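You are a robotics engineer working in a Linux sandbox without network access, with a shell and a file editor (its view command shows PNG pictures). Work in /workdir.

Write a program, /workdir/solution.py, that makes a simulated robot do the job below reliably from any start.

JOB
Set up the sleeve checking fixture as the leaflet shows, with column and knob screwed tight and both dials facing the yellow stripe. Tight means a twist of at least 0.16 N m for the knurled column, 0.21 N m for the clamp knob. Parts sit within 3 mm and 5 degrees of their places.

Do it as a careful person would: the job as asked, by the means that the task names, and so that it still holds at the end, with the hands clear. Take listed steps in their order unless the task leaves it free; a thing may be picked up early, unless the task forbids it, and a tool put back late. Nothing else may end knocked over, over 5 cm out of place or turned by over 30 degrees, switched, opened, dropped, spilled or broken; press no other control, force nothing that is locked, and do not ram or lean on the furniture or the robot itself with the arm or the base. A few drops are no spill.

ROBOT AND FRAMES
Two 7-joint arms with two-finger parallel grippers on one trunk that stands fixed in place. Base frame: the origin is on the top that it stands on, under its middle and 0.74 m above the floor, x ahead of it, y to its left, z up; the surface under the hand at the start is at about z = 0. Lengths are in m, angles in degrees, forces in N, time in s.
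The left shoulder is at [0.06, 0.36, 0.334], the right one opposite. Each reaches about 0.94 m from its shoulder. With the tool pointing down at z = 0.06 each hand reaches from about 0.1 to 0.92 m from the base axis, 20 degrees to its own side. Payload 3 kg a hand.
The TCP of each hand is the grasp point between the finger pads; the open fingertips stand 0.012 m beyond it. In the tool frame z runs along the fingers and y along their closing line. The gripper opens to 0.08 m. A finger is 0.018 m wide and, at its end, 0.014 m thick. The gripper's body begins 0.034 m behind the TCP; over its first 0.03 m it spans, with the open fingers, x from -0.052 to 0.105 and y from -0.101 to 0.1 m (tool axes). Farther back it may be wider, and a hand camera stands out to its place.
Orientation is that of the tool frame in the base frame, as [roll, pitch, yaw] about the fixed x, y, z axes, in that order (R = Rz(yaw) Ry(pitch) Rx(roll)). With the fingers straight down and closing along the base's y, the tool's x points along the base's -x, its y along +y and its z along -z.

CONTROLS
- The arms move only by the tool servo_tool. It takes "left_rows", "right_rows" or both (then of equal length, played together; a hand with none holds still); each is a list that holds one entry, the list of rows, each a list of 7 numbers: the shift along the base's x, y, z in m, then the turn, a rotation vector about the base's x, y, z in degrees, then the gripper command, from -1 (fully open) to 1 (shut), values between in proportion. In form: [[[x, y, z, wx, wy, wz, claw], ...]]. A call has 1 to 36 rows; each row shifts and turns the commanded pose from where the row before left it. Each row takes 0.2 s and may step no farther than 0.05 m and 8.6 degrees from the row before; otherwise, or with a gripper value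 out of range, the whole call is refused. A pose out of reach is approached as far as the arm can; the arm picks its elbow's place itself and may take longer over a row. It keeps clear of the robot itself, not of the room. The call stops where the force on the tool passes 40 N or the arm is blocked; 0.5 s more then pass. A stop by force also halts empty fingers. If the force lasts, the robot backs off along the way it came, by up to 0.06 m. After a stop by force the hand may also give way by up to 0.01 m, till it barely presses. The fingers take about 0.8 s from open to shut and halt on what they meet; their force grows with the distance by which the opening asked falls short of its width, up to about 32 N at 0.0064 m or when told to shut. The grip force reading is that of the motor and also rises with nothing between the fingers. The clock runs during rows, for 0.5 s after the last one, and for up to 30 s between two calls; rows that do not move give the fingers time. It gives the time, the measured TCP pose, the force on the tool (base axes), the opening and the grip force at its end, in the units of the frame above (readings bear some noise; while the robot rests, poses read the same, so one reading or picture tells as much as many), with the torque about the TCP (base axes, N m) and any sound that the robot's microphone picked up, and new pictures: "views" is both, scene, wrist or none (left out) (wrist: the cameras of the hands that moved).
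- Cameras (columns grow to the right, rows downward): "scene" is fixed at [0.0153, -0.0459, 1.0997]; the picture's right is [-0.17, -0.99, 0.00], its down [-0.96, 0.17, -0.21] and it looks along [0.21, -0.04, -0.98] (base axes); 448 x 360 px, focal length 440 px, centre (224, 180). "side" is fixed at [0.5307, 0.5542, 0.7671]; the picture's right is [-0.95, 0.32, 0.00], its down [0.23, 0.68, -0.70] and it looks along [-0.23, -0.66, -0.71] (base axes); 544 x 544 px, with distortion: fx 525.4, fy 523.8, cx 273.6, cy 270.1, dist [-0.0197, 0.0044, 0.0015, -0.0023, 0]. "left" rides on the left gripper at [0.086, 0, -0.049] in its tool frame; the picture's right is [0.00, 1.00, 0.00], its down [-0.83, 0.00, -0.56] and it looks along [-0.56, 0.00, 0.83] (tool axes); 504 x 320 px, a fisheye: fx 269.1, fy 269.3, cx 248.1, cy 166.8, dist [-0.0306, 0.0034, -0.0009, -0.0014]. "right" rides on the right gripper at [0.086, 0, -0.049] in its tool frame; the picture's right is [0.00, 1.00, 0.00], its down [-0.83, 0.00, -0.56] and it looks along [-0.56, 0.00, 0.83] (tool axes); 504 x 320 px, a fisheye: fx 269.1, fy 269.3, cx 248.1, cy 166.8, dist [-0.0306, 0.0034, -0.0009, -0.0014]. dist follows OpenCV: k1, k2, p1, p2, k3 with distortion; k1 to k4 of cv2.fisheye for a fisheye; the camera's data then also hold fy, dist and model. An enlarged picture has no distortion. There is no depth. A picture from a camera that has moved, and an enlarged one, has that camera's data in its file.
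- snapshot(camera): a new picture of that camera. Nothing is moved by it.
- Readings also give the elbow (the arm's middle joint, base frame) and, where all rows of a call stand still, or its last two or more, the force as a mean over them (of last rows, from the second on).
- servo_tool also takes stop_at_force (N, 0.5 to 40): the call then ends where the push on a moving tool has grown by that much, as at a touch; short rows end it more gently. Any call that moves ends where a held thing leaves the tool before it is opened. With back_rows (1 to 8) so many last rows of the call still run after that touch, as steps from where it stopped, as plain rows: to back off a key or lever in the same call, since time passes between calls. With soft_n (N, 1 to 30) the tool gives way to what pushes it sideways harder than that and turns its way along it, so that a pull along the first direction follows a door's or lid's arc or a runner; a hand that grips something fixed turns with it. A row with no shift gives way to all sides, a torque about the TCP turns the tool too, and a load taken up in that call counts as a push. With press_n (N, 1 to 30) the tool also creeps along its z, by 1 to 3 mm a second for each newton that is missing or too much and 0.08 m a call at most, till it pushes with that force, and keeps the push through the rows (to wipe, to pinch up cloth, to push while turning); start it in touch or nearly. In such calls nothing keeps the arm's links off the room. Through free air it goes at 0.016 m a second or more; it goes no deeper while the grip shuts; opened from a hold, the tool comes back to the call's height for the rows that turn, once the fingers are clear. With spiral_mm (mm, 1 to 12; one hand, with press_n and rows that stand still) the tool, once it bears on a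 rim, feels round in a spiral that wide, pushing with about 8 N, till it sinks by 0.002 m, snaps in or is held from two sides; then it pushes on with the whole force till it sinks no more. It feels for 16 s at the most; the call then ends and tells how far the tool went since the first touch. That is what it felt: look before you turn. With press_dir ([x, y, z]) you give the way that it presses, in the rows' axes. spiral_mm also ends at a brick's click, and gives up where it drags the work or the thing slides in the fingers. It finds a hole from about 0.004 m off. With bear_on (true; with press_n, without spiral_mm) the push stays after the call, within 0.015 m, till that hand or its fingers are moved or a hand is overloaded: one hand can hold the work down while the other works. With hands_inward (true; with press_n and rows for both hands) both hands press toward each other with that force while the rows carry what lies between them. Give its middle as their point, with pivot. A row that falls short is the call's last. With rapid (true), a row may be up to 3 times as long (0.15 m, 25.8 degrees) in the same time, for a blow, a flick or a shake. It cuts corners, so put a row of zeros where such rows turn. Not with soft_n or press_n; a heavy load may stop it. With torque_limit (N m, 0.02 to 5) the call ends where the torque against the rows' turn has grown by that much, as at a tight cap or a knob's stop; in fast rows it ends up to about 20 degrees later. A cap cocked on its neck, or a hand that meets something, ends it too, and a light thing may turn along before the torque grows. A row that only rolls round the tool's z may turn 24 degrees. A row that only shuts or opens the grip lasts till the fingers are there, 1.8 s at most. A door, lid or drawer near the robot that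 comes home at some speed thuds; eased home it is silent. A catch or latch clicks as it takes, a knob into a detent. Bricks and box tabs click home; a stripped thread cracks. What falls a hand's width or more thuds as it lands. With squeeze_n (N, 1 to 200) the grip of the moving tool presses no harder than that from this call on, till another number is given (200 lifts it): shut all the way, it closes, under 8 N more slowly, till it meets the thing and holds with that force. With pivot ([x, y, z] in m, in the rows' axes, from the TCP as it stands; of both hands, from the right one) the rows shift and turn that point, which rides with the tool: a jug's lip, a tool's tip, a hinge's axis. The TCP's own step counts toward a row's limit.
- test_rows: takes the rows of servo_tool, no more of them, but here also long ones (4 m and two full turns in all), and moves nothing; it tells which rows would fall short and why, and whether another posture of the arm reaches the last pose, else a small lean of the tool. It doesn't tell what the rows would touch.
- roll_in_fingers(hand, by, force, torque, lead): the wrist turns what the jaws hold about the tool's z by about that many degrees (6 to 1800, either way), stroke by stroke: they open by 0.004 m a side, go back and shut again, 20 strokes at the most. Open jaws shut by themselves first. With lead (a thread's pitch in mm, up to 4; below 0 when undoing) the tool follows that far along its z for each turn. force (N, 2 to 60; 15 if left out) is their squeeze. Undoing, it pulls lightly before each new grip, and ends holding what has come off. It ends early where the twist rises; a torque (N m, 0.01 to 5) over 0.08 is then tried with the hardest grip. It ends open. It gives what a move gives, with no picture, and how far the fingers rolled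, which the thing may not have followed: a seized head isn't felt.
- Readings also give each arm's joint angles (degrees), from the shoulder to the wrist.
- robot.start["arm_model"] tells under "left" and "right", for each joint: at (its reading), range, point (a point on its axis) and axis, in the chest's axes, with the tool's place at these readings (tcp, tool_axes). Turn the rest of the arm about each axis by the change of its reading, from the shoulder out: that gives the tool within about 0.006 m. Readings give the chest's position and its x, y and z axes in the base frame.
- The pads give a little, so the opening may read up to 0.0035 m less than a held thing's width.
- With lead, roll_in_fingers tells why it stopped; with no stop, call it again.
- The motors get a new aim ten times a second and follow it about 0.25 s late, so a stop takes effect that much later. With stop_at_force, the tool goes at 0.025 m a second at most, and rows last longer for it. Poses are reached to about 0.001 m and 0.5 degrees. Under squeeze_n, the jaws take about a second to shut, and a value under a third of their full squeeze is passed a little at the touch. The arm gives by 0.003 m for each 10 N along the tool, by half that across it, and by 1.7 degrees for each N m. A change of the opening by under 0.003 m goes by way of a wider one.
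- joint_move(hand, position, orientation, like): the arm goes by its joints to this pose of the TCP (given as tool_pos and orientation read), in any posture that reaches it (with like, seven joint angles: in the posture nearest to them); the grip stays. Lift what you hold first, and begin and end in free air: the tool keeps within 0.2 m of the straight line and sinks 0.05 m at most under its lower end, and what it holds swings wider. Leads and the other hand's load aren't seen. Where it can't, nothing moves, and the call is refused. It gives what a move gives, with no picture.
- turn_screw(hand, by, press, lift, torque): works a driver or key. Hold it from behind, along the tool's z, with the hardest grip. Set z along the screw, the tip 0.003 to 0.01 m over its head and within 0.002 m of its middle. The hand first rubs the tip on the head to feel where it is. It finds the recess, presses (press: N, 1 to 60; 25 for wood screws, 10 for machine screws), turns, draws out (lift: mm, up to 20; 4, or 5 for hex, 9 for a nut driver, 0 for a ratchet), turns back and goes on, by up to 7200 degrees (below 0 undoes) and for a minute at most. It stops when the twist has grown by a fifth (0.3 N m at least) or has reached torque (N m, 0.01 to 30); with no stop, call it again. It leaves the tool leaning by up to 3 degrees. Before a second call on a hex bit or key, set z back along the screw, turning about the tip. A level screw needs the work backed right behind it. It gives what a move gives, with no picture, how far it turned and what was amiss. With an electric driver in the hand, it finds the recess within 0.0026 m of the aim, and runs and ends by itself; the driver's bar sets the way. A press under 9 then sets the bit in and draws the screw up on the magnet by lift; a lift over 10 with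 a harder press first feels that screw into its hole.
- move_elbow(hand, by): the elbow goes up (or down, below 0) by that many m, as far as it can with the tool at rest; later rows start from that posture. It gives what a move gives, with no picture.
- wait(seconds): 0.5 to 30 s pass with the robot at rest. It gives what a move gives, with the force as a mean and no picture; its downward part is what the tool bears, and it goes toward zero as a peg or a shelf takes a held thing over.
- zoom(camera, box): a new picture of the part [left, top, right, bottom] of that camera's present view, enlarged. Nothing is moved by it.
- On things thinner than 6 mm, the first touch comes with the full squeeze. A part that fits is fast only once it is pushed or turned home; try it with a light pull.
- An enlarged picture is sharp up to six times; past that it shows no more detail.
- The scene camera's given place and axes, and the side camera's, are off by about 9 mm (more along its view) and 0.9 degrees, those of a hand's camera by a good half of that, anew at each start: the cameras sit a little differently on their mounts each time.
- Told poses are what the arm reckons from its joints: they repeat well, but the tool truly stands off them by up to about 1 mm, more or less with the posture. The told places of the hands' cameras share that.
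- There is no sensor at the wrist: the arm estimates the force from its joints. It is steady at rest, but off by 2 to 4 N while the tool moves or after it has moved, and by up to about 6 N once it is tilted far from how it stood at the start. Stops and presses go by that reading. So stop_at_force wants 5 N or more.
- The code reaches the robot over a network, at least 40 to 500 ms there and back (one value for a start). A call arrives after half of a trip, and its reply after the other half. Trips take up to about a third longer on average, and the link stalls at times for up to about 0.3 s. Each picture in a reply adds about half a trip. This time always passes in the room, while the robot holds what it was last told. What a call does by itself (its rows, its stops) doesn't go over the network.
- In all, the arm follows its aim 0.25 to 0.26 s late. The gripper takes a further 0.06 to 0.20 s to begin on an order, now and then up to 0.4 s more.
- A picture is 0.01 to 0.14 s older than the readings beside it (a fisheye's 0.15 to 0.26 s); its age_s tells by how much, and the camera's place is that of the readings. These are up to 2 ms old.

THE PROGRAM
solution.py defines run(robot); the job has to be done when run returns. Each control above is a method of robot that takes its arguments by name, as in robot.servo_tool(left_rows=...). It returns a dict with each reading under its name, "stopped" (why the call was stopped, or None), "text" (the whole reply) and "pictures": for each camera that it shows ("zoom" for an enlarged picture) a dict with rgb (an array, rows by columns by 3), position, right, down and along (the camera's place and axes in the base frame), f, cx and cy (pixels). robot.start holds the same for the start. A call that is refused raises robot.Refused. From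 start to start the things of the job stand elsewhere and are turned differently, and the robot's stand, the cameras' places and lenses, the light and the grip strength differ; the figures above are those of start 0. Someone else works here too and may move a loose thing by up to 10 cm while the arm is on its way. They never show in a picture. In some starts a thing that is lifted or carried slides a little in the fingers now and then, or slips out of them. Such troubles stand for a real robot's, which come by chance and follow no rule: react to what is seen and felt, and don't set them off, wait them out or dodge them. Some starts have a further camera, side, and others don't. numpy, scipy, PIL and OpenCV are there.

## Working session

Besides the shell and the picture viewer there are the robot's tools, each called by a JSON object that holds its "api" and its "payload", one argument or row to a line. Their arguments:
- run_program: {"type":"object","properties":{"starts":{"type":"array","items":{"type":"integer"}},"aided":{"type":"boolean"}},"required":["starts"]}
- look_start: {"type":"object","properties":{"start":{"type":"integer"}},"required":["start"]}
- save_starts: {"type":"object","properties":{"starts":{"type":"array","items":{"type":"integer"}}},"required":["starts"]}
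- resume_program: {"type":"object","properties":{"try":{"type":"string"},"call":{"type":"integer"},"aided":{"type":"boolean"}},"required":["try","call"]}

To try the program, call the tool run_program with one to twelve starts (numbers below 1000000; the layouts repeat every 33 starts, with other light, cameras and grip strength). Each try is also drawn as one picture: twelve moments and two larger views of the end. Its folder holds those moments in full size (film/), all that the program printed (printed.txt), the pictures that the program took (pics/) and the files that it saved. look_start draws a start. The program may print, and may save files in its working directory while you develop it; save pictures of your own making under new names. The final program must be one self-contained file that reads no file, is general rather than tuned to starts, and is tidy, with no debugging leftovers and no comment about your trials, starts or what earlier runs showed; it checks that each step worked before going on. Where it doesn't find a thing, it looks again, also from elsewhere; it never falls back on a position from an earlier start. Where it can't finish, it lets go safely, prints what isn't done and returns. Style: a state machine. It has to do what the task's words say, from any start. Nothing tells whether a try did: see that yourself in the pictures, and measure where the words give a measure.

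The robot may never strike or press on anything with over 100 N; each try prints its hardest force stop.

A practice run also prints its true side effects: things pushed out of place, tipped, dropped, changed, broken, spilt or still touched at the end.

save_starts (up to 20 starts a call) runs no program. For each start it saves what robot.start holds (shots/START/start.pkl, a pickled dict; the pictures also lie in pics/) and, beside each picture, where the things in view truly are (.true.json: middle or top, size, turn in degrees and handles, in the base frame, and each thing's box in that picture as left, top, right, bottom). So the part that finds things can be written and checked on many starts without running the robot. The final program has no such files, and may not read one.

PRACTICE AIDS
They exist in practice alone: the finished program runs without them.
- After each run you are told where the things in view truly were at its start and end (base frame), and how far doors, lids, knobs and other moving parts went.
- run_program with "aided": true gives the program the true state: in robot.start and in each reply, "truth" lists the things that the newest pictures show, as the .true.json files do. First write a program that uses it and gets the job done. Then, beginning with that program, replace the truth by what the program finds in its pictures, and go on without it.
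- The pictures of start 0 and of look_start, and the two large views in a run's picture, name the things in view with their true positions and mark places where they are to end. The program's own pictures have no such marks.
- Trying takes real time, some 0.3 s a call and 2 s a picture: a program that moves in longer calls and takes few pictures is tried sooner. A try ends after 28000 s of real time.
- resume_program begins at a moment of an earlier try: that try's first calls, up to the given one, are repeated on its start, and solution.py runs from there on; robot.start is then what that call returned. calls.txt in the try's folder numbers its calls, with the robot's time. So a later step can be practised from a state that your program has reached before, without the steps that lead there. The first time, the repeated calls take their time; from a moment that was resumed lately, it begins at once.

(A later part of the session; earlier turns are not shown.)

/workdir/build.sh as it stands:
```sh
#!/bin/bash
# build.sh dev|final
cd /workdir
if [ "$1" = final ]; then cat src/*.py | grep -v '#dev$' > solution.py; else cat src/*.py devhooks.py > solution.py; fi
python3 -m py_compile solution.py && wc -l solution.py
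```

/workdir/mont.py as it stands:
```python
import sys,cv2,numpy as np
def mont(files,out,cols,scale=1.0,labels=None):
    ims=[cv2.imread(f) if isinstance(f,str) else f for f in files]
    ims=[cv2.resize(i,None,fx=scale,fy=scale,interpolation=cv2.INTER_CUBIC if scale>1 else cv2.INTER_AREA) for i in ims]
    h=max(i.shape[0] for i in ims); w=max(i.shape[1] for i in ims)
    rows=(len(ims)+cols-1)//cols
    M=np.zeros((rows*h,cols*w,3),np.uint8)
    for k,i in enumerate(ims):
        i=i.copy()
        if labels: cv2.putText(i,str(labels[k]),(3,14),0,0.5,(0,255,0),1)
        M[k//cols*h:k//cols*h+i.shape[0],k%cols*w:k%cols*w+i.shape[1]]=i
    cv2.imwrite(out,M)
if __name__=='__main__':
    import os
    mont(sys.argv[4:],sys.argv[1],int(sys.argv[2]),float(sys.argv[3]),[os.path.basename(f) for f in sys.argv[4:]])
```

```bash
cd /workdir && cat src/k_job.py devhooks.py
```

```text
# ---------------------------------------------------------------- close checks

def seen_shift(picture, thing, blockers):
    """How far off its believed place one picture shows a thing, or None if it isn't there."""
    offsets = [np.zeros(3), *(1.5 * MM * heading(degrees) for degrees in range(0, 360, 60))]
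    fit = Fit(thing.shape, [shifted(thing.pose, offset) for offset in offsets], [picture], blockers,
              (0.5, 0.5, 0.02, 1, 1, 1.5) if thing.shape.loose else FIXED, samples=400)
    fit.guesses[:] = thing.pose
    fit.refine(2.5, 1.2, 0.5).keep(1, 3.5 * MM)
    shift = fit.middles(fit.as_seen(0))[0] - thing.middle
    log('    shift', thing.kind, (shift * 1e3).round(1), round(fit.score[0], 2), picture.n)  #dev
    return shift if fit.score[0] > FAINT_FIT else None


def seen_hold(hand, picture, blockers):
    """The held part's pose in the tool's frame as the picture shows it, or None."""
    expected = hand.tool @ hand.hold
    guesses = [hand.tool @ pose((x * MM, 0, z * MM), turn(Y, degrees)) @ hand.hold
               for x, z, degrees in itertools.product((-4, 0, 4), (-3, 0, 3, 7), (-24, -12, -5, 0, 5, 12, 24))]
    fit = Fit(hand.held.shape, guesses, [picture], blockers, (3, 0.3, 3, 1, 15, 1.5), hand.tool[:3, :3], 80)
    fit.refine(2.5, 1.2).keep(8)
    fit.guesses[:], fit.samples = expected, 400
    fit.refine(0.8, 0.4).keep(1)
    hold = inverse(hand.tool) @ fit.as_seen(0)[0]
    log('    hold', hand.held.kind, ((apply(hold, hand.held.shape.middle) - apply(hand.hold, hand.held.shape.middle)) * 1e3).round(1), np.degrees(rotation_vector(hold[:3, :3] @ hand.hold[:3, :3].T)).round(1), round(fit.score[0], 2), picture.n, round(hand.opening * 1e3, 1))  #dev
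    return hold if fit.score[0] > FAINT_FIT else None


def steady(picture, cell, base):
    """Corrects a picture's place so that it shows the base just where it stands."""
    shift = seen_shift(picture, base, cell.solids(but=[base]))
    if shift is not None:
        picture.correction, picture.doubt = picture.correction - shift, 0.3 * MM


def upright(T):
    return pose(T[:3, 3], aligning(T[:3, 2], Z) @ T[:3, :3])


# ---------------------------------------------------------------- the job

THREAD_PITCH = 1.5
TRIES_PER_SEAT = 10


@dataclass(eq=False)
class Seat:
    """A part's place on the base, in mm: how deep it goes onto what receives it, and how far it may fall home."""
    kind: str
    place: tuple
    receiver: str
    depth: float
    drop: float = 0.0
    twist: float = 0.0
    filled_by: Thing | None = None
    tries: int = 0


def seats_in_order():
    stud, bushes = BASE_HOLES["stud"], (BUSH_SPACING, -BUSH_SPACING)
    return [*(Seat("button", (*hole, 9), "base", 13, 7.5) for hole in BASE_HOLES["rest"]),
            Seat("spigot", (*BASE_HOLES["centre"], 10), "base", 12, 4.5),
            Seat("column", (*stud, 22), "base", 14, twist=0.24),
            Seat("pillar", (*BASE_HOLES["pillar"], 10), "base", 12, 1.5),
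            Seat("sleeve", (0, 0, 33), "spigot", 11, 3),
            Seat("bridge", (0, 0, 82), "column", 29, 3),
            Seat("washer", (*stud, 94), "column", 17, 9),
            Seat("knob", (*stud, 102), "column", 9, twist=0.3),
            *(Seat("bush", (0, y, 83), "bridge", 11, 4.5) for y in bushes),
            *(Seat("dial", (0, y, 66), "bush", 37, 9) for y in bushes)]


class State(Enum):
    SURVEY = auto()
    CHOOSE = auto()
    SEARCH = auto()
    EXAMINE = auto()
    PLAN = auto()
    TAKE = auto()
    CARRY = auto()
    SET_DOWN = auto()
    INSERT = auto()
    SCREW = auto()
    CHECK = auto()
    FACE_DIALS = auto()
    REVIEW = auto()
    RECOVER = auto()
    GIVE_UP = auto()
    DONE = auto()


class Job:
    """The state machine. Each state is a method that returns the next state."""

    def __init__(self, robot):
        self.cell = Cell(robot)
        self.seats = seats_in_order()
        self.base = self.seat = self.thing = self.move = None
        self.to_seat = False
        self.last_seen = {}
        self.setbacks = self.reviews = 0
        self.trouble = ""

    def run(self):
        state = State.SURVEY
        while state is not State.DONE:
            log(state.name, self.thing and self.thing.kind, CLOCK(self))  #dev
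            try:
                state = getattr(self, state.name.lower())()
            except (Setback, self.cell.hands[0].robot.Refused) as setback:
                self.trouble, self.setbacks = str(setback), self.setbacks + 1
                log('   !!', state.name, setback)  #dev
                if isinstance(setback, Slip):
                    self.lose(setback.thing, setback.place)
                state = State.DONE if state is State.GIVE_UP else State.RECOVER

    # ---- helpers

    def goal(self, seat):
        return self.base.pose @ pose(MM * np.array(seat.place))

    def seat_site(self, ignoring=()):
        seat, cell = self.seat, self.cell
        poses = self.goal(seat) @ SPINS if seat.kind == "dial" else equivalents(seat.kind, self.goal(seat))
        if seat.kind == "bridge":
            poses = poses[:2]
        return Site(SHAPES[seat.kind], poses, cell.solids(but=[self.thing, *ignoring]) + cell.bounds(),
                    depth=seat.depth * MM, drop=seat.drop * MM)

    def lose(self, thing, place):
        self.cell.things = [other for other in self.cell.things if other is not thing]
        self.last_seen[thing.kind] = place

    def go_above(self, hand, path):
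        """Travels to the free end of a path of tool poses, in a posture from which the arm can follow it."""
        q, cost = stances(hand, [tool.reshape(1, 4, 4) for tool in path], self.cell.obstacles(hand, but=[self.thing]))
        if not np.isfinite(cost[0]):
            raise Setback(f"the {hand.name} arm does not reach there")
        self.cell.travel(hand, q[0])

    def withdraw(self, hand):
        hand.slide(hovering(hand.tool, hand.carried_balls(), 0.045), stride=0.02)

    def let_go(self, hand):
        thing, hand.held = hand.held, None
        thing.pose = hand.tool @ hand.hold
        hand.set_opening(hand.held_width + 6 * MM)
        self.withdraw(hand)

    def close_on(self, thing, move, path, squeeze=200):
        """Goes down the path and shuts the fingers on the part; False if it isn't there any more."""
        hand = move.hand
        self.go_above(hand, path)
        hand.set_opening(move.opening)
        hand.creep(backed_off(move.taking))
        picture = self.cell.picture(hand, thing.middle, thing.shape.radius + 0.015)
        shift = seen_shift(picture, thing, self.cell.solids(but=[thing]))
        if shift is not None:
            taking = shifted(move.taking, shift * [1, 1, 0])
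            hand.slide(backed_off(taking, 0.8 * STAND_OFF))
            hand.slide(taking, stop_at_force=10)
            if hand.at(taking):
                hand.set_opening(0.0, squeeze_n=squeeze)
                log('    closed', round(hand.opening * 1e3, 1), np.round(hand.reading('wrist_force'), 1))  #dev
                if -4 * MM < hand.opening - move.grip.width < 2 * MM:
                    return True
                hand.set_opening(move.opening)
            hand.slide(backed_off(taking), stride=0.015)
        self.withdraw(hand)
        return False

    def look_at_hold(self, hand):
        """Takes a picture of the held part and what is under it, and notes how it sits in the fingers."""
        shape = hand.held.shape
        picture = self.cell.picture(hand, apply(hand.tool @ hand.hold, shape.middle) - 0.012 * Z, shape.radius + 0.03)
        hold = seen_hold(hand, picture, self.cell.solids())
        if hold is not None:
            hand.hold = hold
        return picture

    def sits_in_seat(self, seat, thing, pictures):
        """Whether the pictures show the part home in its seat; None if they don't show that place."""
        goal = self.goal(seat)
        if seat.kind == "dial":
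            goal = pose(goal[:3, 3], upright(thing.pose)[:3, :3])
        fit = Fit(thing.shape, [raised(goal, height * MM) for height in (0, 2, 4, 7, 11)], pictures,
                  self.cell.solids(but=[thing]), (1, 1, 6, 3, 3, 15 if seat.kind == "dial" else 1), samples=300)
        fit.refine(2, 1, 0.5).keep(1)
        off = fit.middles(fit.poses)[0] - apply(goal, thing.shape.middle)
        lean = angle(fit.poses[0][:3, 2], Z)
        log('    seated', seat.kind, (off * 1e3).round(1), round(lean, 1), round(fit.score[0], 2), fit.edge_scores()[1].round(2), [p.n for p in pictures], TRUTH(thing))  #dev
        if fit.edge_scores()[1][0] < 0.35:
            return None
        home = fit.score[0] > FAINT_FIT and np.linalg.norm(off) < 2.2 * MM and lean < 4.5
        if home:
            thing.pose = pose(goal[:3, 3], upright(fit.poses[0])[:3, :3]) if seat.kind == "dial" else goal
        return home

    def fixture_pictures(self, target, radius, count, subject=None):
        pictures = []
        for _ in range(count):
            pictures += filter(None, [self.cell.look(target, radius, 0.27, (42, 54, 66), pictures, subject)])
        for picture in pictures:
            steady(picture, self.cell, self.base)
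        return pictures

    # ---- states

    def survey(self):
        self.cell.rise()
        self.base = survey(self.cell)
        return State.CHOOSE

    def choose(self):
        """Takes up the first seat that is still empty, and a part for it."""
        self.seat = next((seat for seat in self.seats if seat.filled_by is None), None)
        if self.seat is None:
            return State.FACE_DIALS
        self.seat.tries += 1
        if self.seat.tries > TRIES_PER_SEAT:
            return State.GIVE_UP
        parts = [thing for thing in self.cell.loose_parts() if thing.kind == self.seat.kind]
        if not parts:
            return State.SEARCH
        place = self.goal(self.seat)[:3, 3]
        self.thing = min(parts, key=lambda thing: distance(thing.middle, place) + 0.3 * thing.mishaps)
        return State.EXAMINE

    def search(self):
        if search(self.cell, self.seat.kind, self.last_seen.get(self.seat.kind)):
            return State.CHOOSE
        self.trouble = f"no {self.seat.kind} was found"
        return State.GIVE_UP

    def examine(self):
        place = self.thing.middle
        if not examine(self.cell, self.thing):
            self.last_seen[self.thing.kind] = place
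            find_parts(self.cell, list(filter(None, [overview(self.cell, place * [1, 1, 0])])), [self.thing.kind])
            return State.CHOOSE
        return State.PLAN

    def plan(self):
        """Plans a move to the seat; failing that, one that clears the way or gives a better grip."""
        cell, thing, seat = self.cell, self.thing, self.seat
        loose = cell.loose_parts()
        in_the_way = in_contact(thing, thing.pose, loose, (0.008, 0.02, 0.04), -2.5 * MM)
        if not in_the_way and thing.kind == seat.kind:
            in_the_way = in_contact(thing, self.goal(seat), loose, (0.0, 0.02, 0.04), 1 * MM)
            families = GRIPS[thing.kind]
            if seat.twist:
                families = [[grip for grip in families[0] if abs(grip.tool[0, 3]) < 0.1 * MM]]

            def to_seat(*ignoring):
                return plan_move(cell, thing, taking_site(cell, thing, ignoring), self.seat_site(ignoring), families,
                                 ignoring)

            self.move, self.to_seat = None if in_the_way else to_seat(), True
            if self.move:
                return State.TAKE
            near = [other for other in loose if other is not thing and min(
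                distance(other.middle, thing.middle), distance(other.middle, self.goal(seat)[:3, 3])) < 0.16]
            if not in_the_way and near and to_seat(*near):
                in_the_way = [other for other in near if to_seat(other)] or near
        if in_the_way:
            self.thing = min(in_the_way, key=lambda other: other.mishaps)
            self.thing.mishaps += 1
            if self.thing.mishaps < 4:
                return State.EXAMINE
        self.move, self.to_seat = plan_setting_down(cell, self.thing), False
        if self.move is None:
            self.thing.mishaps += 1
            raise Setback(f"there is no way to grip the {self.thing.kind}")
        return State.TAKE

    def take(self):
        move, thing, hand = self.move, self.thing, self.move.hand
        log('    plan', hand.name, 'tilt', move.grip.tilt, 'cost', round(move.cost, 1), 'open', round((move.opening - move.grip.width) * 500, 1), 'to_seat', self.to_seat, 'pad', (inverse(move.grip.tool)[:3, 3] * 1e3).round(1), 'leave', move.leaving[:3, 3].round(4))  #dev
        if not self.close_on(thing, move, taking_site(self.cell, thing).path(move.taking, move.grip)):
            thing.mishaps += 1
            return State.CHOOSE
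        hand.held, hand.hold, hand.held_width = thing, inverse(move.grip.tool), move.grip.width
        hand.slide(raised(hand.tool, 0.02), stride=0.005)
        self.withdraw(hand)
        return State.CARRY

    def carry(self):
        """Brings the part over its target, and makes sure that it can be left there as it now sits."""
        move, hand = self.move, self.move.hand
        for _ in range(2):
            grip = Grip(inverse(hand.hold), hand.held_width, 0.0, 0.0)
            self.go_above(hand, move.target.path(move.leaving, grip))
            self.look_at_hold(hand)
            move.leaving = plan_leaving(self.cell, hand, move.target)
            if move.leaving is None:
                raise Setback(f"the {self.thing.kind} has shifted too far in the fingers")
            if np.linalg.norm(rotation_vector(move.leaving[:3, :3] @ hand.tool[:3, :3].T)) < 0.2:
                break
        return State.INSERT if self.to_seat else State.SET_DOWN

    def set_down(self):
        hand, leaving = self.move.hand, self.move.leaving
        hand.slide(pose(np.r_[leaving[:2, 3], hand.tool[2, 3]], leaving[:3, :3]))
        hand.creep(raised(leaving, 0.015))
        hand.slide(raised(leaving, -2.5 * MM), stride=0.002, stop_at_force=6)
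        self.let_go(hand)
        return State.CHOOSE

    def insert(self):
        """Lines the part up by sight and lowers it; where it stands on a rim, it feels for the way in."""
        seat, hand = self.seat, self.move.hand
        goal, leaving = self.goal(seat), self.move.leaving
        part = leaving @ hand.hold
        drop, above = part[2, 3] - goal[2, 3], (seat.depth + 6) * MM
        receiver = min(self.cell.of_kind(seat.receiver), key=lambda thing: distance(thing.middle, goal[:3, 3]))
        seated = pose(goal[:3, 3], part[:3, :3])

        def height():
            return (hand.tool @ hand.hold)[2, 3] - goal[2, 3]

        def engaged():
            return height() < (seat.depth * MM - 1.5 * MM if seat.twist else drop + 2.5 * MM)

        hand.slide(pose(np.r_[leaving[:2, 3], hand.tool[2, 3]], leaving[:3, :3]))
        for _ in range(3):
            hand.creep(raised(seated @ inverse(hand.hold), above))
            shift = seen_shift(self.look_at_hold(hand), receiver,
                               self.cell.solids(but=[receiver]) + hand.held.shape.placed(hand.tool @ hand.hold))
            aim = shifted(seated, 0 * Z if shift is None else shift * [1, 1, 0]) @ inverse(hand.hold)
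            hand.slide(raised(aim, above - 2 * MM), stride=0.003, twist=2)
            stopped = hand.slide(raised(aim, drop - (0 if drop > MM else 1.5 * MM)), stride=0.003, stop_at_force=9)
            log('    down', round(height() * 1e3, 1), 'drop', round(drop * 1e3, 1), bool(stopped), np.round(hand.reading('wrist_force'), 1))  #dev
            if not engaged():
                reply = hand.play([np.zeros(6)], press_n=10, spiral_mm=4, press_dir=[0, 0, -1])
                log('    spiral', round(height() * 1e3, 1), ((hand.tool - aim)[:2, 3] * 1e3).round(1), reply['stopped'], reply['text'][:300])  #dev
            if engaged() or height() < seat.depth * MM / 2:
                if seat.twist:
                    return State.SCREW
                self.let_go(hand)
                return State.CHECK
            hand.slide(raised(hand.tool, above - height()), stride=0.005)
        raise Setback(f"the {seat.kind} does not go in")

    def screw(self):
        hand, seat = self.move.hand, self.seat
        self.thing.pose, hand.held = hand.tool @ hand.hold, None
        tight = False
        for _ in range(4):
            reply = hand.call("roll_in_fingers", hand=hand.name, by=1800, force=15, torque=seat.twist, lead=THREAD_PITCH)
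            log('    roll', round(((hand.tool @ hand.hold)[2, 3] - self.goal(seat)[2, 3]) * 1e3, 1), reply['stopped'], reply['text'][:400])  #dev
            tight = "torque asked" in reply["text"]
            if tight or (hand.tool @ hand.hold)[2, 3] < self.goal(seat)[2, 3] - 4 * MM:
                break
        hand.set_opening(hand.held_width + 10 * MM)
        self.withdraw(hand)
        if not tight:
            raise Setback(f"the {seat.kind} did not tighten")
        return State.CHECK

    def check(self):
        seat, thing = self.seat, self.thing
        target = apply(self.goal(seat), thing.shape.middle)
        pictures = []
        for _ in range(2):
            pictures += self.fixture_pictures(target, max(0.07, thing.shape.radius + 0.02), 1, thing)
            if pictures and self.sits_in_seat(seat, thing, pictures):
                seat.filled_by, thing.fitted = thing, True
                break
        return State.CHOOSE

    def face_dials(self):
        """Turns each dial in its bush until it is seen to face the stripe."""
        for seat in (seat for seat in self.seats if seat.kind == "dial"):
            self.thing = dial = seat.filled_by
            for _ in range(4):
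                if not self.sits_in_seat(seat, dial, self.fixture_pictures(dial.middle, 0.08, 2, dial)):
                    seat.filled_by, dial.fitted = None, False
                    return State.CHOOSE
                log('    facing', round(angle(dial.pose[:3, 0], self.base.pose[:3, 0]), 1))  #dev
                if angle(dial.pose[:3, 0], self.base.pose[:3, 0]) < 2.5:
                    break
                self.turn_dial(dial)
        return State.REVIEW

    def turn_dial(self, dial):
        option = plan_turning(self.cell, dial, self.base.pose[:3, :3])
        if option is None:
            raise Setback("there is no way to turn the dial")
        move, path, degrees = option
        hand = move.hand
        log('    turn', hand.name, round(degrees), round(move.cost, 1))  #dev
        if self.close_on(dial, move, path, squeeze=12):
            count = int(abs(degrees) / 6) + 1
            for done in range(0, count, 36):
                hand.play([np.r_[0, 0, 0, 0, 0, degrees / count]] * min(36, count - done))
            dial.pose = pose(dial.pose[:3, 3], upright(hand.tool @ inverse(move.grip.tool))[:3, :3])
            hand.set_opening(move.grip.width + 6 * MM)
            self.withdraw(hand)

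    def review(self):
        """Looks the whole fixture over once more, with the hands clear of it."""
        self.reviews += 1
        pictures = self.fixture_pictures(apply(self.base.pose, 0.08 * Z), 0.11, 3)
        for seat in self.seats:
            self.sits_in_seat(seat, seat.filled_by, pictures)
        self.cell.rise()
        print("The fixture is set up.")
        return State.DONE

    def recover(self):
        """Gets the hands clear, and puts down what one of them still holds."""
        if self.setbacks > 40 or (self.base is None and self.setbacks > 2):
            return State.GIVE_UP
        for hand in self.cell.hands:
            if hand.held is None and hand.asked_opening < hand.opening - 3 * MM:
                hand.set_opening(hand.opening + 8 * MM)
            if not self.cell.is_parked(hand):
                self.withdraw(hand)
            if hand.held:
                self.thing, self.to_seat = hand.held, False
                self.thing.pose = hand.tool @ hand.hold
                for site in resting_sites(self.cell, self.thing):
                    self.move.target, self.move.leaving = site, plan_leaving(self.cell, hand, site)
                    if self.move.leaving is not None:
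                        return State.CARRY
                return State.GIVE_UP
        return State.CHOOSE if self.base else State.SURVEY

    def give_up(self):
        undone = [seat.kind for seat in self.seats if seat.filled_by is None] or ["the dials' facing"]
        print(f"Not done: {', '.join(undone)} ({self.trouble}).")
        for hand in self.cell.hands:
            if hand.held:
                hand.slide(raised(hand.tool, -hand.tool[2, 3]), stop_at_force=8)
                self.let_go(hand)
        self.cell.rise()
        return State.DONE


def run(robot):
    Job(robot).run()
import builtins,pickle,time
_LOG=open('log.txt','w')
def log(*a): builtins.print(*a,file=_LOG,flush=True)
PICLOG=[]; _T0=time.time(); _TR={}
NAMES={'rest button':'button','centring spigot':'spigot','guide pillar':'pillar','master sleeve':'sleeve','gauge bridge':'bridge','thick washer':'washer','stem bush':'bush','dial gauge':'dial','knurled column':'column','clamp knob':'knob'}
def CLOCK(job): return f"t={job.cell.hands[0].readings.get('time_s',0):.0f} real={time.time()-_T0:.0f} cpu={time.process_time():.0f}"
def TRUTH(thing):
    m=[(distance(t['centre'],thing.middle),t) for t in _TR.get('t',[]) if NAMES.get(t['name'])==thing.kind]
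    if not m: return ''
    t=min(m,key=lambda v:v[0])[1]
    return f"| truth err {((thing.middle-t['centre'])*1e3).round(1)} tilt {t['tilt']} yaw {t['yaw']}"
_cp=Cell.picture
def _picture(s,hand,target,radius):
    p=_cp(s,hand,target,radius)
    PICLOG.append(dict(hand=hand.name,target=target,readings={k:v for k,v in hand.readings.items() if k.startswith(('left_','right_'))},fix=hand.calibration.mount_fix.copy(),offset=hand.calibration.offset.copy(),
        things=[(t.kind,t.pose.copy(),t.fitted,t is hand.held) for t in s.things],hold=hand.hold,outline=s.outline,truth=_TR.get('t')))
    p.n=len(PICLOG)-1
    pickle.dump(PICLOG,open('piclog.pkl','wb')); return p
Cell.picture=_picture
_run=run
def run(robot):
    z=robot.zoom
    class R:
        def __getattr__(s,n): return getattr(robot,n)
        def zoom(s,**k):
            r=z(**k)
            if r.get('truth'): _TR['t']=r['truth'] if isinstance(r['truth'],list) else r['truth'].get('things',[])
            return r
    try: _run(R())
    except Exception:
        import traceback; log(traceback.format_exc()); raise
    log('END',round(time.time()-_T0))
```

View /workdir/tmp/leaf.png

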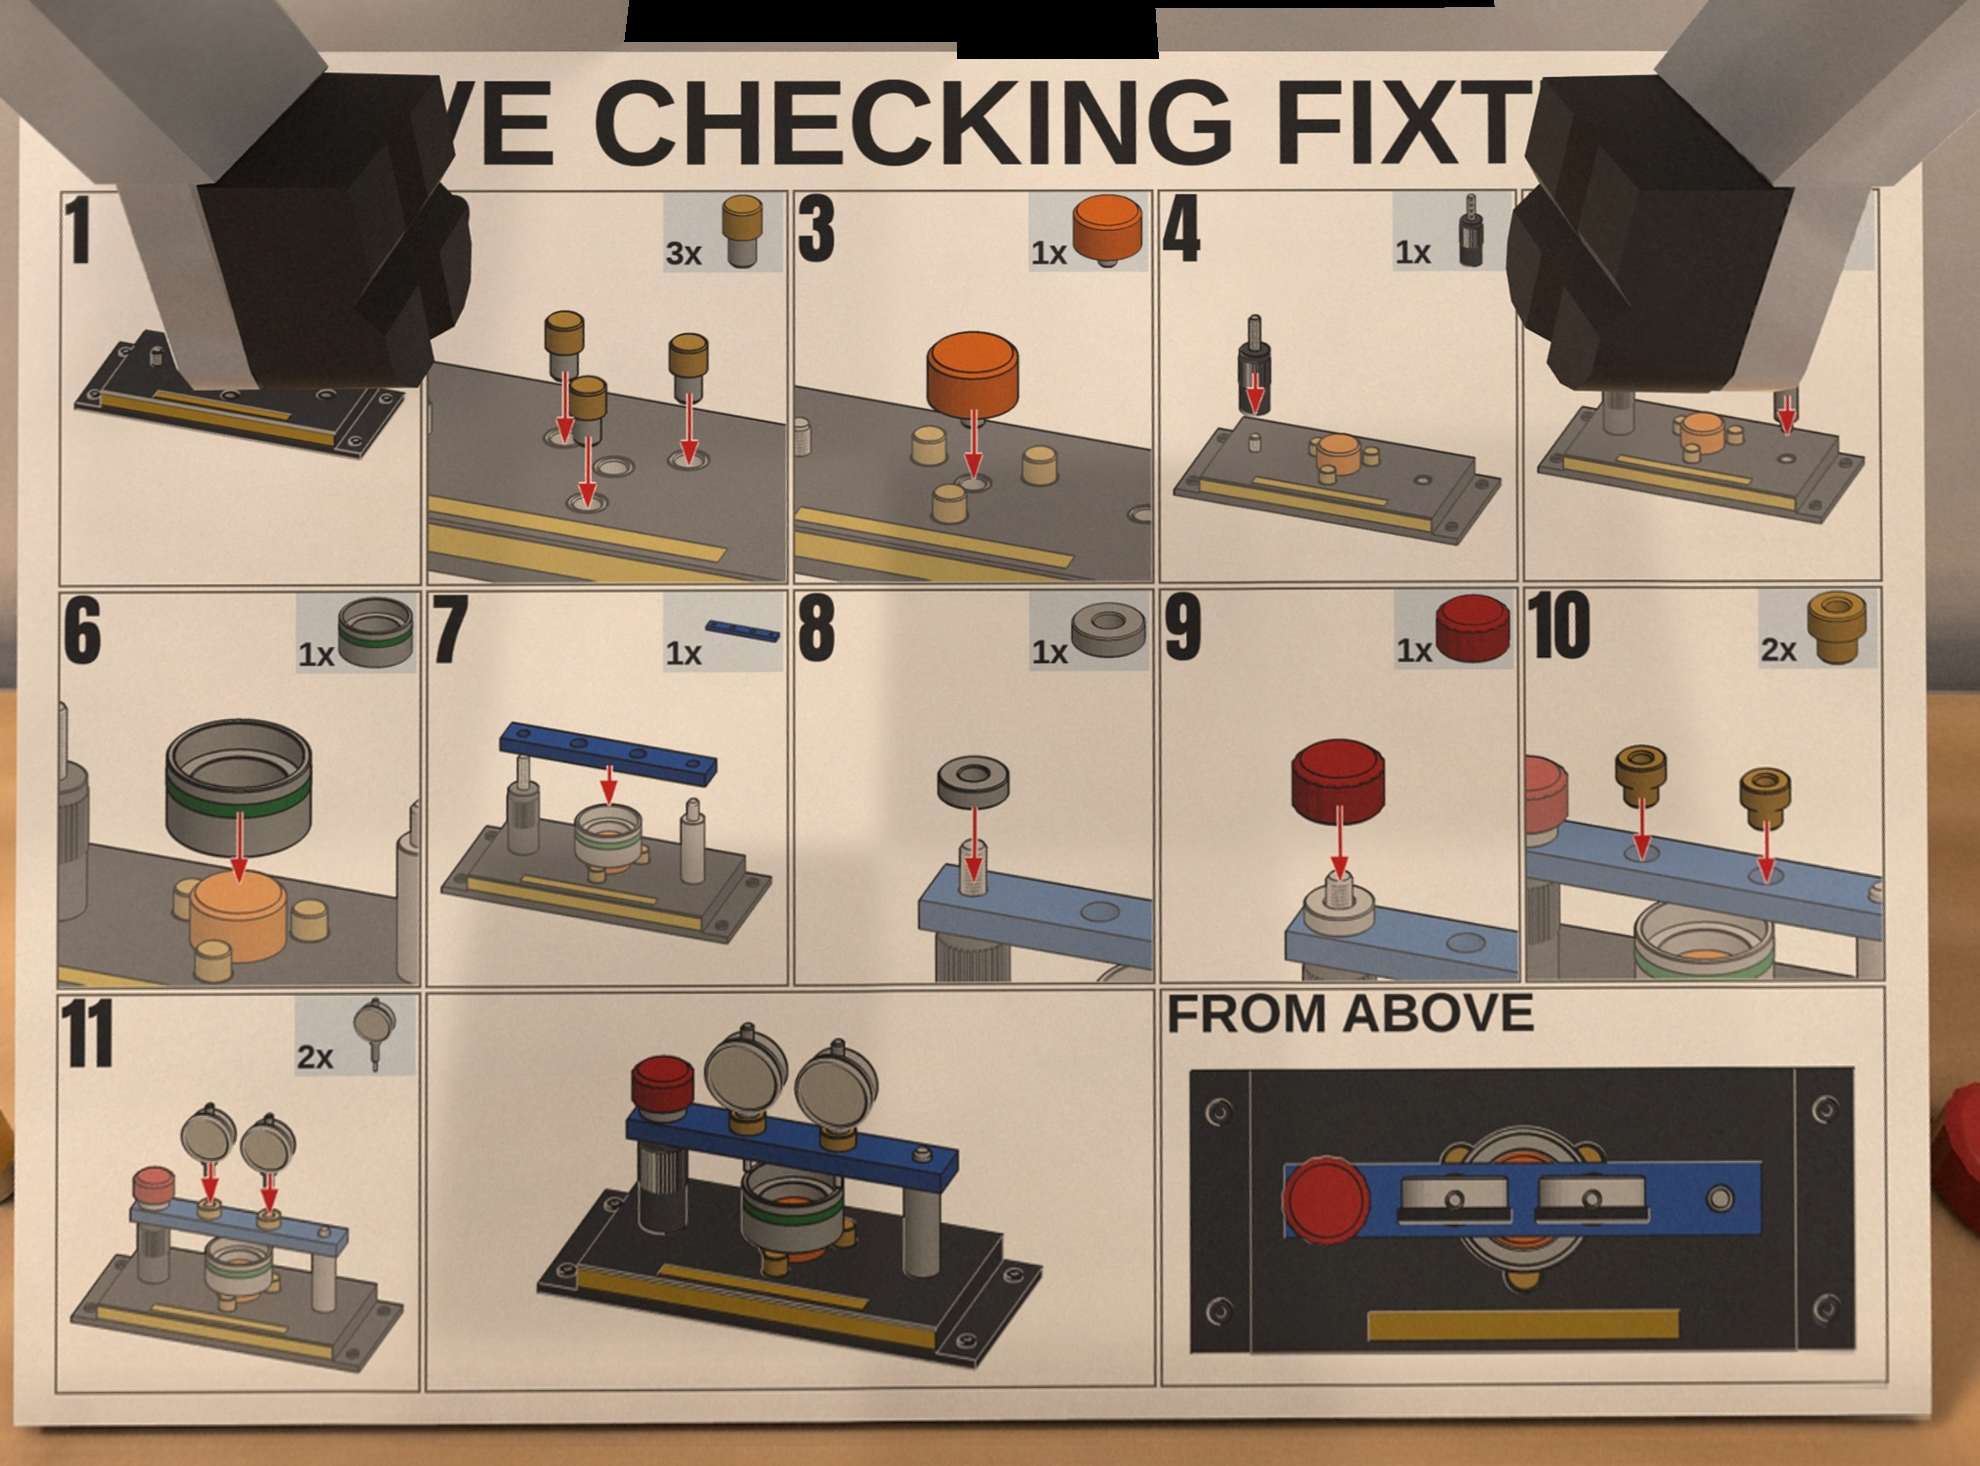

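```bash
cd /workdir && cat dv.py t2.py && cat runs/016_start0/log.txt | cut -c1-220 | tail -70 && ./build.sh dev
```

```text
# offline helpers
import glob,json,os,sys,pickle,time
exec(''.join(open(f).read() for f in sorted(glob.glob('/workdir/src/*.py'))))
from mont import mont
log=print
def TRUTH(t): return ''
def CLOCK(j): return ''
def loadpic(f,cal=None,blockers=()):
    c=json.load(open(f[:-3]+'json')); c['rgb']=cv2.imread(f)[...,::-1].copy()
    if cal is None: cal=Calibration()
    if isinstance(cal,np.ndarray): cal=Calibration(cal)
    return Picture(c,cal,blockers)
def overlay(pic,items,scale=1.0,edges=False,blockers=(),text=None):
    im=cv2.resize(pic.rgb[...,::-1].copy(),None,fx=scale,fy=scale,interpolation=cv2.INTER_CUBIC)
    if edges:
        for u,cl in zip(pic.edges,pic.claimed[1:]):
            x,y=np.rint((u+0.5)*scale-0.5).astype(int)
            if 0<=x<im.shape[1] and 0<=y<im.shape[0]: im[y,x]=(0,0,255) if cl else (255,255,0)
    for shape,T in items:
        f=Fit(shape,[T],[pic],blockers); p,d,w=f.edges_in(0,5000); W,away,_,_=f.match(0,p,d); u=pic.project(W)[0][0]
        for ui,wi,ri in zip(u,w[0],away[0]):
            x,y=np.rint((ui+0.5)*scale-0.5).astype(int)
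            if wi>0: cv2.rectangle(im,(x,y),(x+(scale>1.4),y+(scale>1.4)),(0,255,0) if ri<0.3*MM+f.pixel_size(0)[0,0] else (255,0,255),-1)
    if text: cv2.putText(im,text,(3,32),0,0.5,(0,255,255),1)
    return im
PAL=np.array([(60,110,160),(200,200,200),(40,40,40),(0,220,220),(0,120,255),(0,0,200),(255,60,0),(0,200,0),(255,0,255)],np.uint8)
class Stub:
    def __init__(s,k): s.start=pickle.load(open(f'/workdir/shots/{k%33}/start.pkl','rb'))
def loadrun(d,n=None,usefix=True):
    """cell and pictures of a run that had devhooks"""
    k=int(d.split('start')[1]); c=Cell(Stub(k)); L=pickle.load(open(d+'/piclog.pkl','rb')); fs=sorted(glob.glob(d+'/pics/*zoom.png'),key=lambda f:int(os.path.basename(f).split('_')[0])); pics=[]
    H={h.name:h for h in c.hands}
    for i,(f,l) in enumerate(zip(fs,L)):
        if usefix: H[l['hand']].calibration.mount_fix=l['fix']; H[l['hand']].calibration.offset=l.get('offset',np.zeros(3))
        if n is not None and (i>=n if isinstance(n,int) else i not in n): continue
        c.hands[0].readings.update(l['readings']); p=loadpic(f,H[l['hand']].calibration,[s for h in c.hands for s in h.solids()]); p.hand=l['hand']; p.n=i; p.target=l['target']; p.tool=H[l['hand']].tool; pics.append(p)
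    for h in c.hands:
        own=[loadpic0(f) for f,l in zip(fs[:21],L) if l['hand']==h.name]
        if own: h.calibration.learn_wood(own)
    return c,pics
class loadpic0:
    def __init__(s,f): s.rgb=cv2.imread(f)[...,::-1]
NAMES={'rest button':'button','centring spigot':'spigot','guide pillar':'pillar','master sleeve':'sleeve','gauge bridge':'bridge','thick washer':'washer','stem bush':'bush','dial gauge':'dial','knurled column':'column','clamp knob':'knob','fixture leaflet':'leaflet','gauge parts board':'parts board','pin block':'pin block'}
def truth(k):
    S={}
    for f in glob.glob(f'/workdir/shots/{k%33}/pics/*.true.json'):
        for t in json.load(open(f))['things']: S[(t['name'],tuple(t['centre']))]=dict(t,kind=NAMES[t['name']])
    return list(S.values())

def tilt(t): return angle(t.pose[:3,2],Z)
def report(c,k):
    tr=truth(k); bad=0
    for t in tr:
        if t['kind'] not in COUNTS: continue
        m=[(distance(x.middle,t['centre']),x) for x in c.of_kind(t['kind'])]
        d,x=min(m,key=lambda v:v[0]) if m else (9,None)
        if d>0.004 or abs(tilt(x)-t['tilt'])>6 and abs(180-tilt(x)-t['tilt'])>6 or (tilt(x)>150 and t['kind'] not in('bridge','washer')): print('   ',t['kind'],t['centre'],t['tilt'],'MISSING' if d>0.03 else f'err {((x.middle-t["centre"])*1e3).round(1)} tilt {tilt(x):.0f}')
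    for x in c.things:
        if x.kind in COUNTS and not any(t['kind']==x.kind and distance(x.middle,t['centre'])<0.03 for t in tr): print('    FALSE',x.kind,x.middle.round(3),round(x.score,2))

def state(d,n=-1):
    """job with the things as believed at picture n of a run"""
    k=int(d.split('start')[1]); L=pickle.load(open(d+'/piclog.pkl','rb')); l=L[n]; j=Job(Stub(k)); c=j.cell; c.outline=l['outline']
    c.things=[Thing(a,b.copy(),fitted=f) for a,b,f,h in l['things']]; j.base=c.of_kind('base')[0]
    for h in c.hands: h.readings[h.name+'_joint angles']=np.degrees(c.parking[h])
    return j,c
from dv import *
def dry(k,things,outline):
    j=Job(Stub(k)); c=j.cell; c.outline=outline; c.things=[Thing(a,b) for a,b in things]; j.base=c.of_kind('base')[0]
    for h in c.hands: h.readings[h.name+'_joint angles']=np.degrees(c.parking[h])
    st=State.CHOOSE; n=0
    while st is not State.FACE_DIALS and n<80:
        n+=1
        if st is State.CHOOSE: st=j.choose()
        elif st is State.EXAMINE: st=State.PLAN
        elif st is State.PLAN:
            t=time.time()
            try: st=j.plan()
            except Setback as e: print('  !!',e); st=State.CHOOSE
            dt=time.time()-t
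        elif st is State.TAKE:
            m=j.move; T=m.leaving@inverse(m.grip.tool)
            print(f"{j.thing.kind:7s}{m.hand.name:6s} tilt{m.grip.tilt:4d} cost {m.cost:4.1f} slack {(m.opening-m.grip.width)*500:.1f} seat {j.to_seat} hold {(inverse(m.grip.tool)[:3,3]*1e3).round(1)} drop {(T[2,3]-j.goal(j.seat)[2,3])*1e3:.1f} yaw {np.degrees(np.arctan2(m.leaving[1,1],m.leaving[0,1])):.0f} {dt:.1f}s")
            j.thing.pose=T
            if j.to_seat: j.thing.pose[:3,3]=j.goal(j.seat)[:3,3]; j.thing.fitted=True; j.seat.filled_by=j.thing
            st=State.CHOOSE
        elif st is State.SEARCH: print('missing',j.seat.kind); t=Thing(j.seat.kind,j.goal(j.seat),fitted=True); c.things.append(t); j.seat.filled_by=t; st=State.CHOOSE
        else: print(st); break
    for d in c.of_kind('dial'):
        t=time.time(); o=plan_turning(c,d,j.base.pose[:3,:3]); print('turn',o and (o[0].hand.name,round(o[2]),round(o[0].cost,1)),round(time.time()-t,1)); d.pose[:3,:3]=j.base.pose[:3,:3]
if __name__=='__main__':
  for k in (0,26): print('==',k); dry(k,*pickle.load(open(f'tmp/things{k}.pkl','rb')))
    hold button [-0.  -0.3  0.2] [ 0.  -0.1 -0. ] 0.62 53 12.7
    shift base [-0.2  0.   0.3] 0.67 53
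    down 2.9 drop 3.0 False [ 3.7 -0.2  0.3]
CHECK button t=396 real=205 cpu=62
    shift base [-0.3  0.1 -0.3] 0.71 54
    seated button [0.1 0.1 0.2] 0.4 0.56 [1.] [54] | truth err [0.2 0.6 2.9] tilt 0 yaw 104.0
CHOOSE button t=399 real=207 cpu=63
EXAMINE spigot t=399 real=207 cpu=63
  examine spigot 0.82 [ 0.187 -0.004  0.017] -> [ 0.1868 -0.0042  0.0182] tilt 1 [55, 56] False | truth err [-0.2 -0.2  1.2] tilt 0 yaw -80.0
PLAN spigot t=409 real=212 cpu=64
TAKE spigot t=409 real=213 cpu=66
    plan left tilt 0 cost 2.1 open 8.0 to_seat True pad [ 0.   0.  37.3] leave [ 0.3402 -0.0794  0.0473]
    shift spigot [0.2 0.5 0.4] 0.71 57
    closed 36.3 [ 0.2  0.3 -0.1]
   !! TAKE the spigot slipped out of the fingers
RECOVER spigot t=427 real=219 cpu=66
CHOOSE spigot t=429 real=220 cpu=66
SEARCH spigot t=429 real=220 cpu=66
 candidate spigot 0.7 [0.24  0.042 0.019] | truth err [-0.1  0.8  1.5] tilt 180 yaw -23.0
CHOOSE spigot t=434 real=222 cpu=67
EXAMINE spigot t=434 real=222 cpu=67
  examine spigot 0.74 [0.24  0.042 0.017] -> [0.2401 0.0414 0.0168] tilt 180 [59, 60] False | truth err [ 0.1  0.4 -0.2] tilt 180 yaw -23.0
PLAN spigot t=443 real=227 cpu=68
   !! PLAN there is no way to grip the spigot
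RECOVER spigot t=443 real=281 cpu=121
CHOOSE spigot t=475 real=288 cpu=121
EXAMINE spigot t=475 real=288 cpu=121
  examine spigot 0.74 [0.24  0.041 0.017] -> [0.24   0.0414 0.0167] tilt 180 [61, 62] False | truth err [ 0.   0.4 -0.3] tilt 180 yaw -23.0
PLAN spigot t=482 real=292 cpu=123
   !! PLAN there is no way to grip the spigot
RECOVER spigot t=482 real=341 cpu=172
CHOOSE spigot t=514 real=347 cpu=172
EXAMINE spigot t=514 real=347 cpu=172
  examine spigot 0.73 [0.24  0.041 0.017] -> [0.24   0.0414 0.0165] tilt 180 [63, 64] False | truth err [-0.   0.4 -0.5] tilt 180 yaw -23.0
PLAN spigot t=521 real=351 cpu=173
   !! PLAN there is no way to grip the spigot
RECOVER spigot t=521 real=389 cpu=210
CHOOSE spigot t=553 real=395 cpu=210
EXAMINE spigot t=553 real=395 cpu=210
  examine spigot 0.73 [0.24  0.042 0.017] -> [0.2402 0.0411 0.0169] tilt 180 [65, 66] False | truth err [ 0.2  0.1 -0.1] tilt 180 yaw -23.0
PLAN spigot t=560 real=400 cpu=211
   !! PLAN there is no way to grip the spigot
RECOVER spigot t=560 real=444 cpu=256
CHOOSE spigot t=592 real=450 cpu=256
EXAMINE spigot t=592 real=450 cpu=256
  examine spigot 0.73 [0.24  0.041 0.017] -> [0.2402 0.0413 0.0166] tilt 180 [67, 68] False | truth err [ 0.2  0.3 -0.4] tilt 180 yaw -23.0
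PLAN spigot t=599 real=454 cpu=257
   !! PLAN there is no way to grip the spigot
RECOVER spigot t=599 real=495 cpu=298
CHOOSE spigot t=630 real=500 cpu=298
EXAMINE spigot t=630 real=500 cpu=298
  examine spigot 0.74 [0.24  0.041 0.017] -> [0.2401 0.0415 0.0165] tilt 180 [69, 70] False | truth err [ 0.1  0.5 -0.5] tilt 180 yaw -23.0
PLAN spigot t=638 real=505 cpu=299
   !! PLAN there is no way to grip the spigot
RECOVER spigot t=638 real=551 cpu=345
CHOOSE spigot t=670 real=557 cpu=345
EXAMINE spigot t=670 real=557 cpu=345
  examine spigot 0.73 [0.24  0.041 0.017] -> [0.2403 0.0413 0.0166] tilt 180 [71, 72] False | truth err [ 0.3  0.3 -0.4] tilt 180 yaw -23.0
PLAN spigot t=677 real=561 cpu=346
   !! PLAN there is no way to grip the spigot
RECOVER spigot t=677 real=612 cpu=398
CHOOSE spigot t=709 real=619 cpu=398
EXAMINE spigot t=709 real=619 cpu=398
  examine spigot 0.74 [0.24  0.041 0.017] -> [0.2404 0.0414 0.0167] tilt 180 [73, 74] False | truth err [ 0.4  0.4 -0.3] tilt 180 yaw -23.0
PLAN spigot t=716 real=623 cpu=399
   !! PLAN there is no way to grip the spigot
RECOVER spigot t=716 real=672 cpu=448
CHOOSE spigot t=748 real=677 cpu=448
GIVE_UP spigot t=748 real=677 cpu=448
END 679
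2309 solution.py
```

{"api": "run_program", "payload": {
  "starts": [0,4],
  "aided": true
}}

```text
start 0: the program ran to its end; ended at 613 s after 368 calls; force stops 0; side effects: none; picture: runs/017_start0/film.png
truly, at the start (base frame, m): rest button middle [0.171, -0.06, 0.012], turned -28.0 degrees; rest button middle [0.483, 0.202, 0.012], turned 168.0 degrees; rest button middle [0.565, 0.208, 0.012], turned -107.0 degrees; centring spigot middle [0.187, -0.004, 0.017], turned -80.0 degrees; guide pillar middle [0.308, 0.283, 0.05], turned -97.0 degrees; master sleeve middle [0.067, -0.219, 0.015], turned 56.0 degrees; gauge bridge middle [0.227, -0.458, 0.017], turned -139.0 degrees; thick washer middle [0.453, -0.473, 0.012], turned -103.0 degrees; stem bush middle [0.461, 0.078, 0.01], turned -121.0 degrees; dial gauge middle [0.196, -0.144, 0.009], turned 12.0 degrees; stem bush middle [0.231, -0.071, 0.01], turned -106.0 degrees; dial gauge middle [0.405, -0.554, 0.009], turned -85.0 degrees; knurled column middle [0.24, -0.213, 0.045], turned -146.0 degrees; clamp knob middle [0.565, -0.294, 0.01], turned -63.0 degrees; fixture leaflet middle [0.611, -0.036, 0.133], turned -90.0 degrees; gauge parts board middle [0.345, -0.375, 0.024], turned -90.0 degrees
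truly, at the end (base frame, m): rest button middle [0.312, -0.08, 0.021], turned 62.0 degrees; rest button middle [0.354, -0.055, 0.021], turned -27.0 degrees; rest button middle [0.354, -0.104, 0.021], turned 104.0 degrees; centring spigot middle [0.34, -0.08, 0.026], turned 40.0 degrees; guide pillar middle [0.308, 0.283, 0.05], turned -97.0 degrees; master sleeve middle [0.067, -0.219, 0.015], turned 56.0 degrees; gauge bridge middle [0.227, -0.458, 0.017], turned -139.0 degrees; thick washer middle [0.453, -0.473, 0.012], turned -103.0 degrees; stem bush middle [0.461, 0.078, 0.01], turned -121.0 degrees; dial gauge middle [0.196, -0.144, 0.009], turned 12.0 degrees; stem bush middle [0.231, -0.071, 0.01], turned -106.0 degrees; dial gauge middle [0.405, -0.554, 0.009], turned -85.0 degrees; knurled column middle [0.24, -0.213, 0.045], turned -146.0 degrees; clamp knob middle [0.565, -0.294, 0.01], turned -63.0 degrees
Not done: column, pillar, sleeve, bridge, washer, knob, bush, bush, dial, dial ().

start 4: the program ran to its end; ended at 691 s after 340 calls; force stops 0; side effects: none; picture: runs/017_start4/film.png
truly, at the start (base frame, m): rest button middle [0.476, 0.204, 0.012], turned 136.0 degrees; rest button middle [0.45, 0.052, 0.012], turned -84.0 degrees; rest button middle [0.119, 0.254, 0.012], turned 59.0 degrees; centring spigot middle [0.477, -0.123, 0.017], turned -147.0 degrees; guide pillar middle [0.325, 0.183, 0.05], turned -98.0 degrees; master sleeve middle [0.543, -0.44, 0.015], turned -95.0 degrees; gauge bridge middle [0.185, -0.207, 0.01], turned -61.0 degrees; thick washer middle [0.315, -0.257, 0.01], turned 54.0 degrees; stem bush middle [0.492, 0.253, 0.01], turned -86.0 degrees; dial gauge middle [0.375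, -0.405, 0.017], turned -161.0 degrees; stem bush middle [0.215, -0.019, 0.01], turned 169.0 degrees; dial gauge middle [0.272, -0.494, 0.017], turned 7.0 degrees; knurled column middle [0.173, -0.583, 0.045], turned 65.0 degrees; clamp knob middle [0.422, -0.311, 0.018], turned -71.0 degrees; fixture leaflet middle [0.614, -0.13, 0.133], turned -90.0 degrees; gauge parts board middle [0.327, -0.414, 0.024], turned -91.0 degrees
truly, at the end (base frame, m): rest button middle [0.462, 0.249, 0.012], turned -112.0 degrees; rest button middle [0.312, -0.13, 0.021], turned 51.0 degrees; rest button middle [0.119, 0.254, 0.012], turned 59.0 degrees; centring spigot middle [0.477, -0.123, 0.017], turned -147.0 degrees; guide pillar middle [0.325, 0.183, 0.05], turned -98.0 degrees; master sleeve middle [0.543, -0.44, 0.015], turned -95.0 degrees; gauge bridge middle [0.185, -0.207, 0.01], turned -61.0 degrees; thick washer middle [0.315, -0.257, 0.01], turned 54.0 degrees; stem bush middle [0.492, 0.253, 0.01], turned -86.0 degrees; dial gauge middle [0.375, -0.405, 0.017], turned -161.0 degrees; stem bush middle [0.215, -0.019, 0.01], turned 169.0 degrees; dial gauge middle [0.272, -0.494, 0.017], turned 7.0 degrees; knurled column middle [0.173, -0.583, 0.045], turned 65.0 degrees; clamp knob middle [0.422, -0.311, 0.018], turned -71.0 degrees; gauge parts board middle [0.327, -0.414, 0.024], turned -91.0 degrees
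Not done: button, button, spigot, column, pillar, sleeve, bridge, washer, knob, bush, bush, dial, dial (the button slipped out of the fingers).
```

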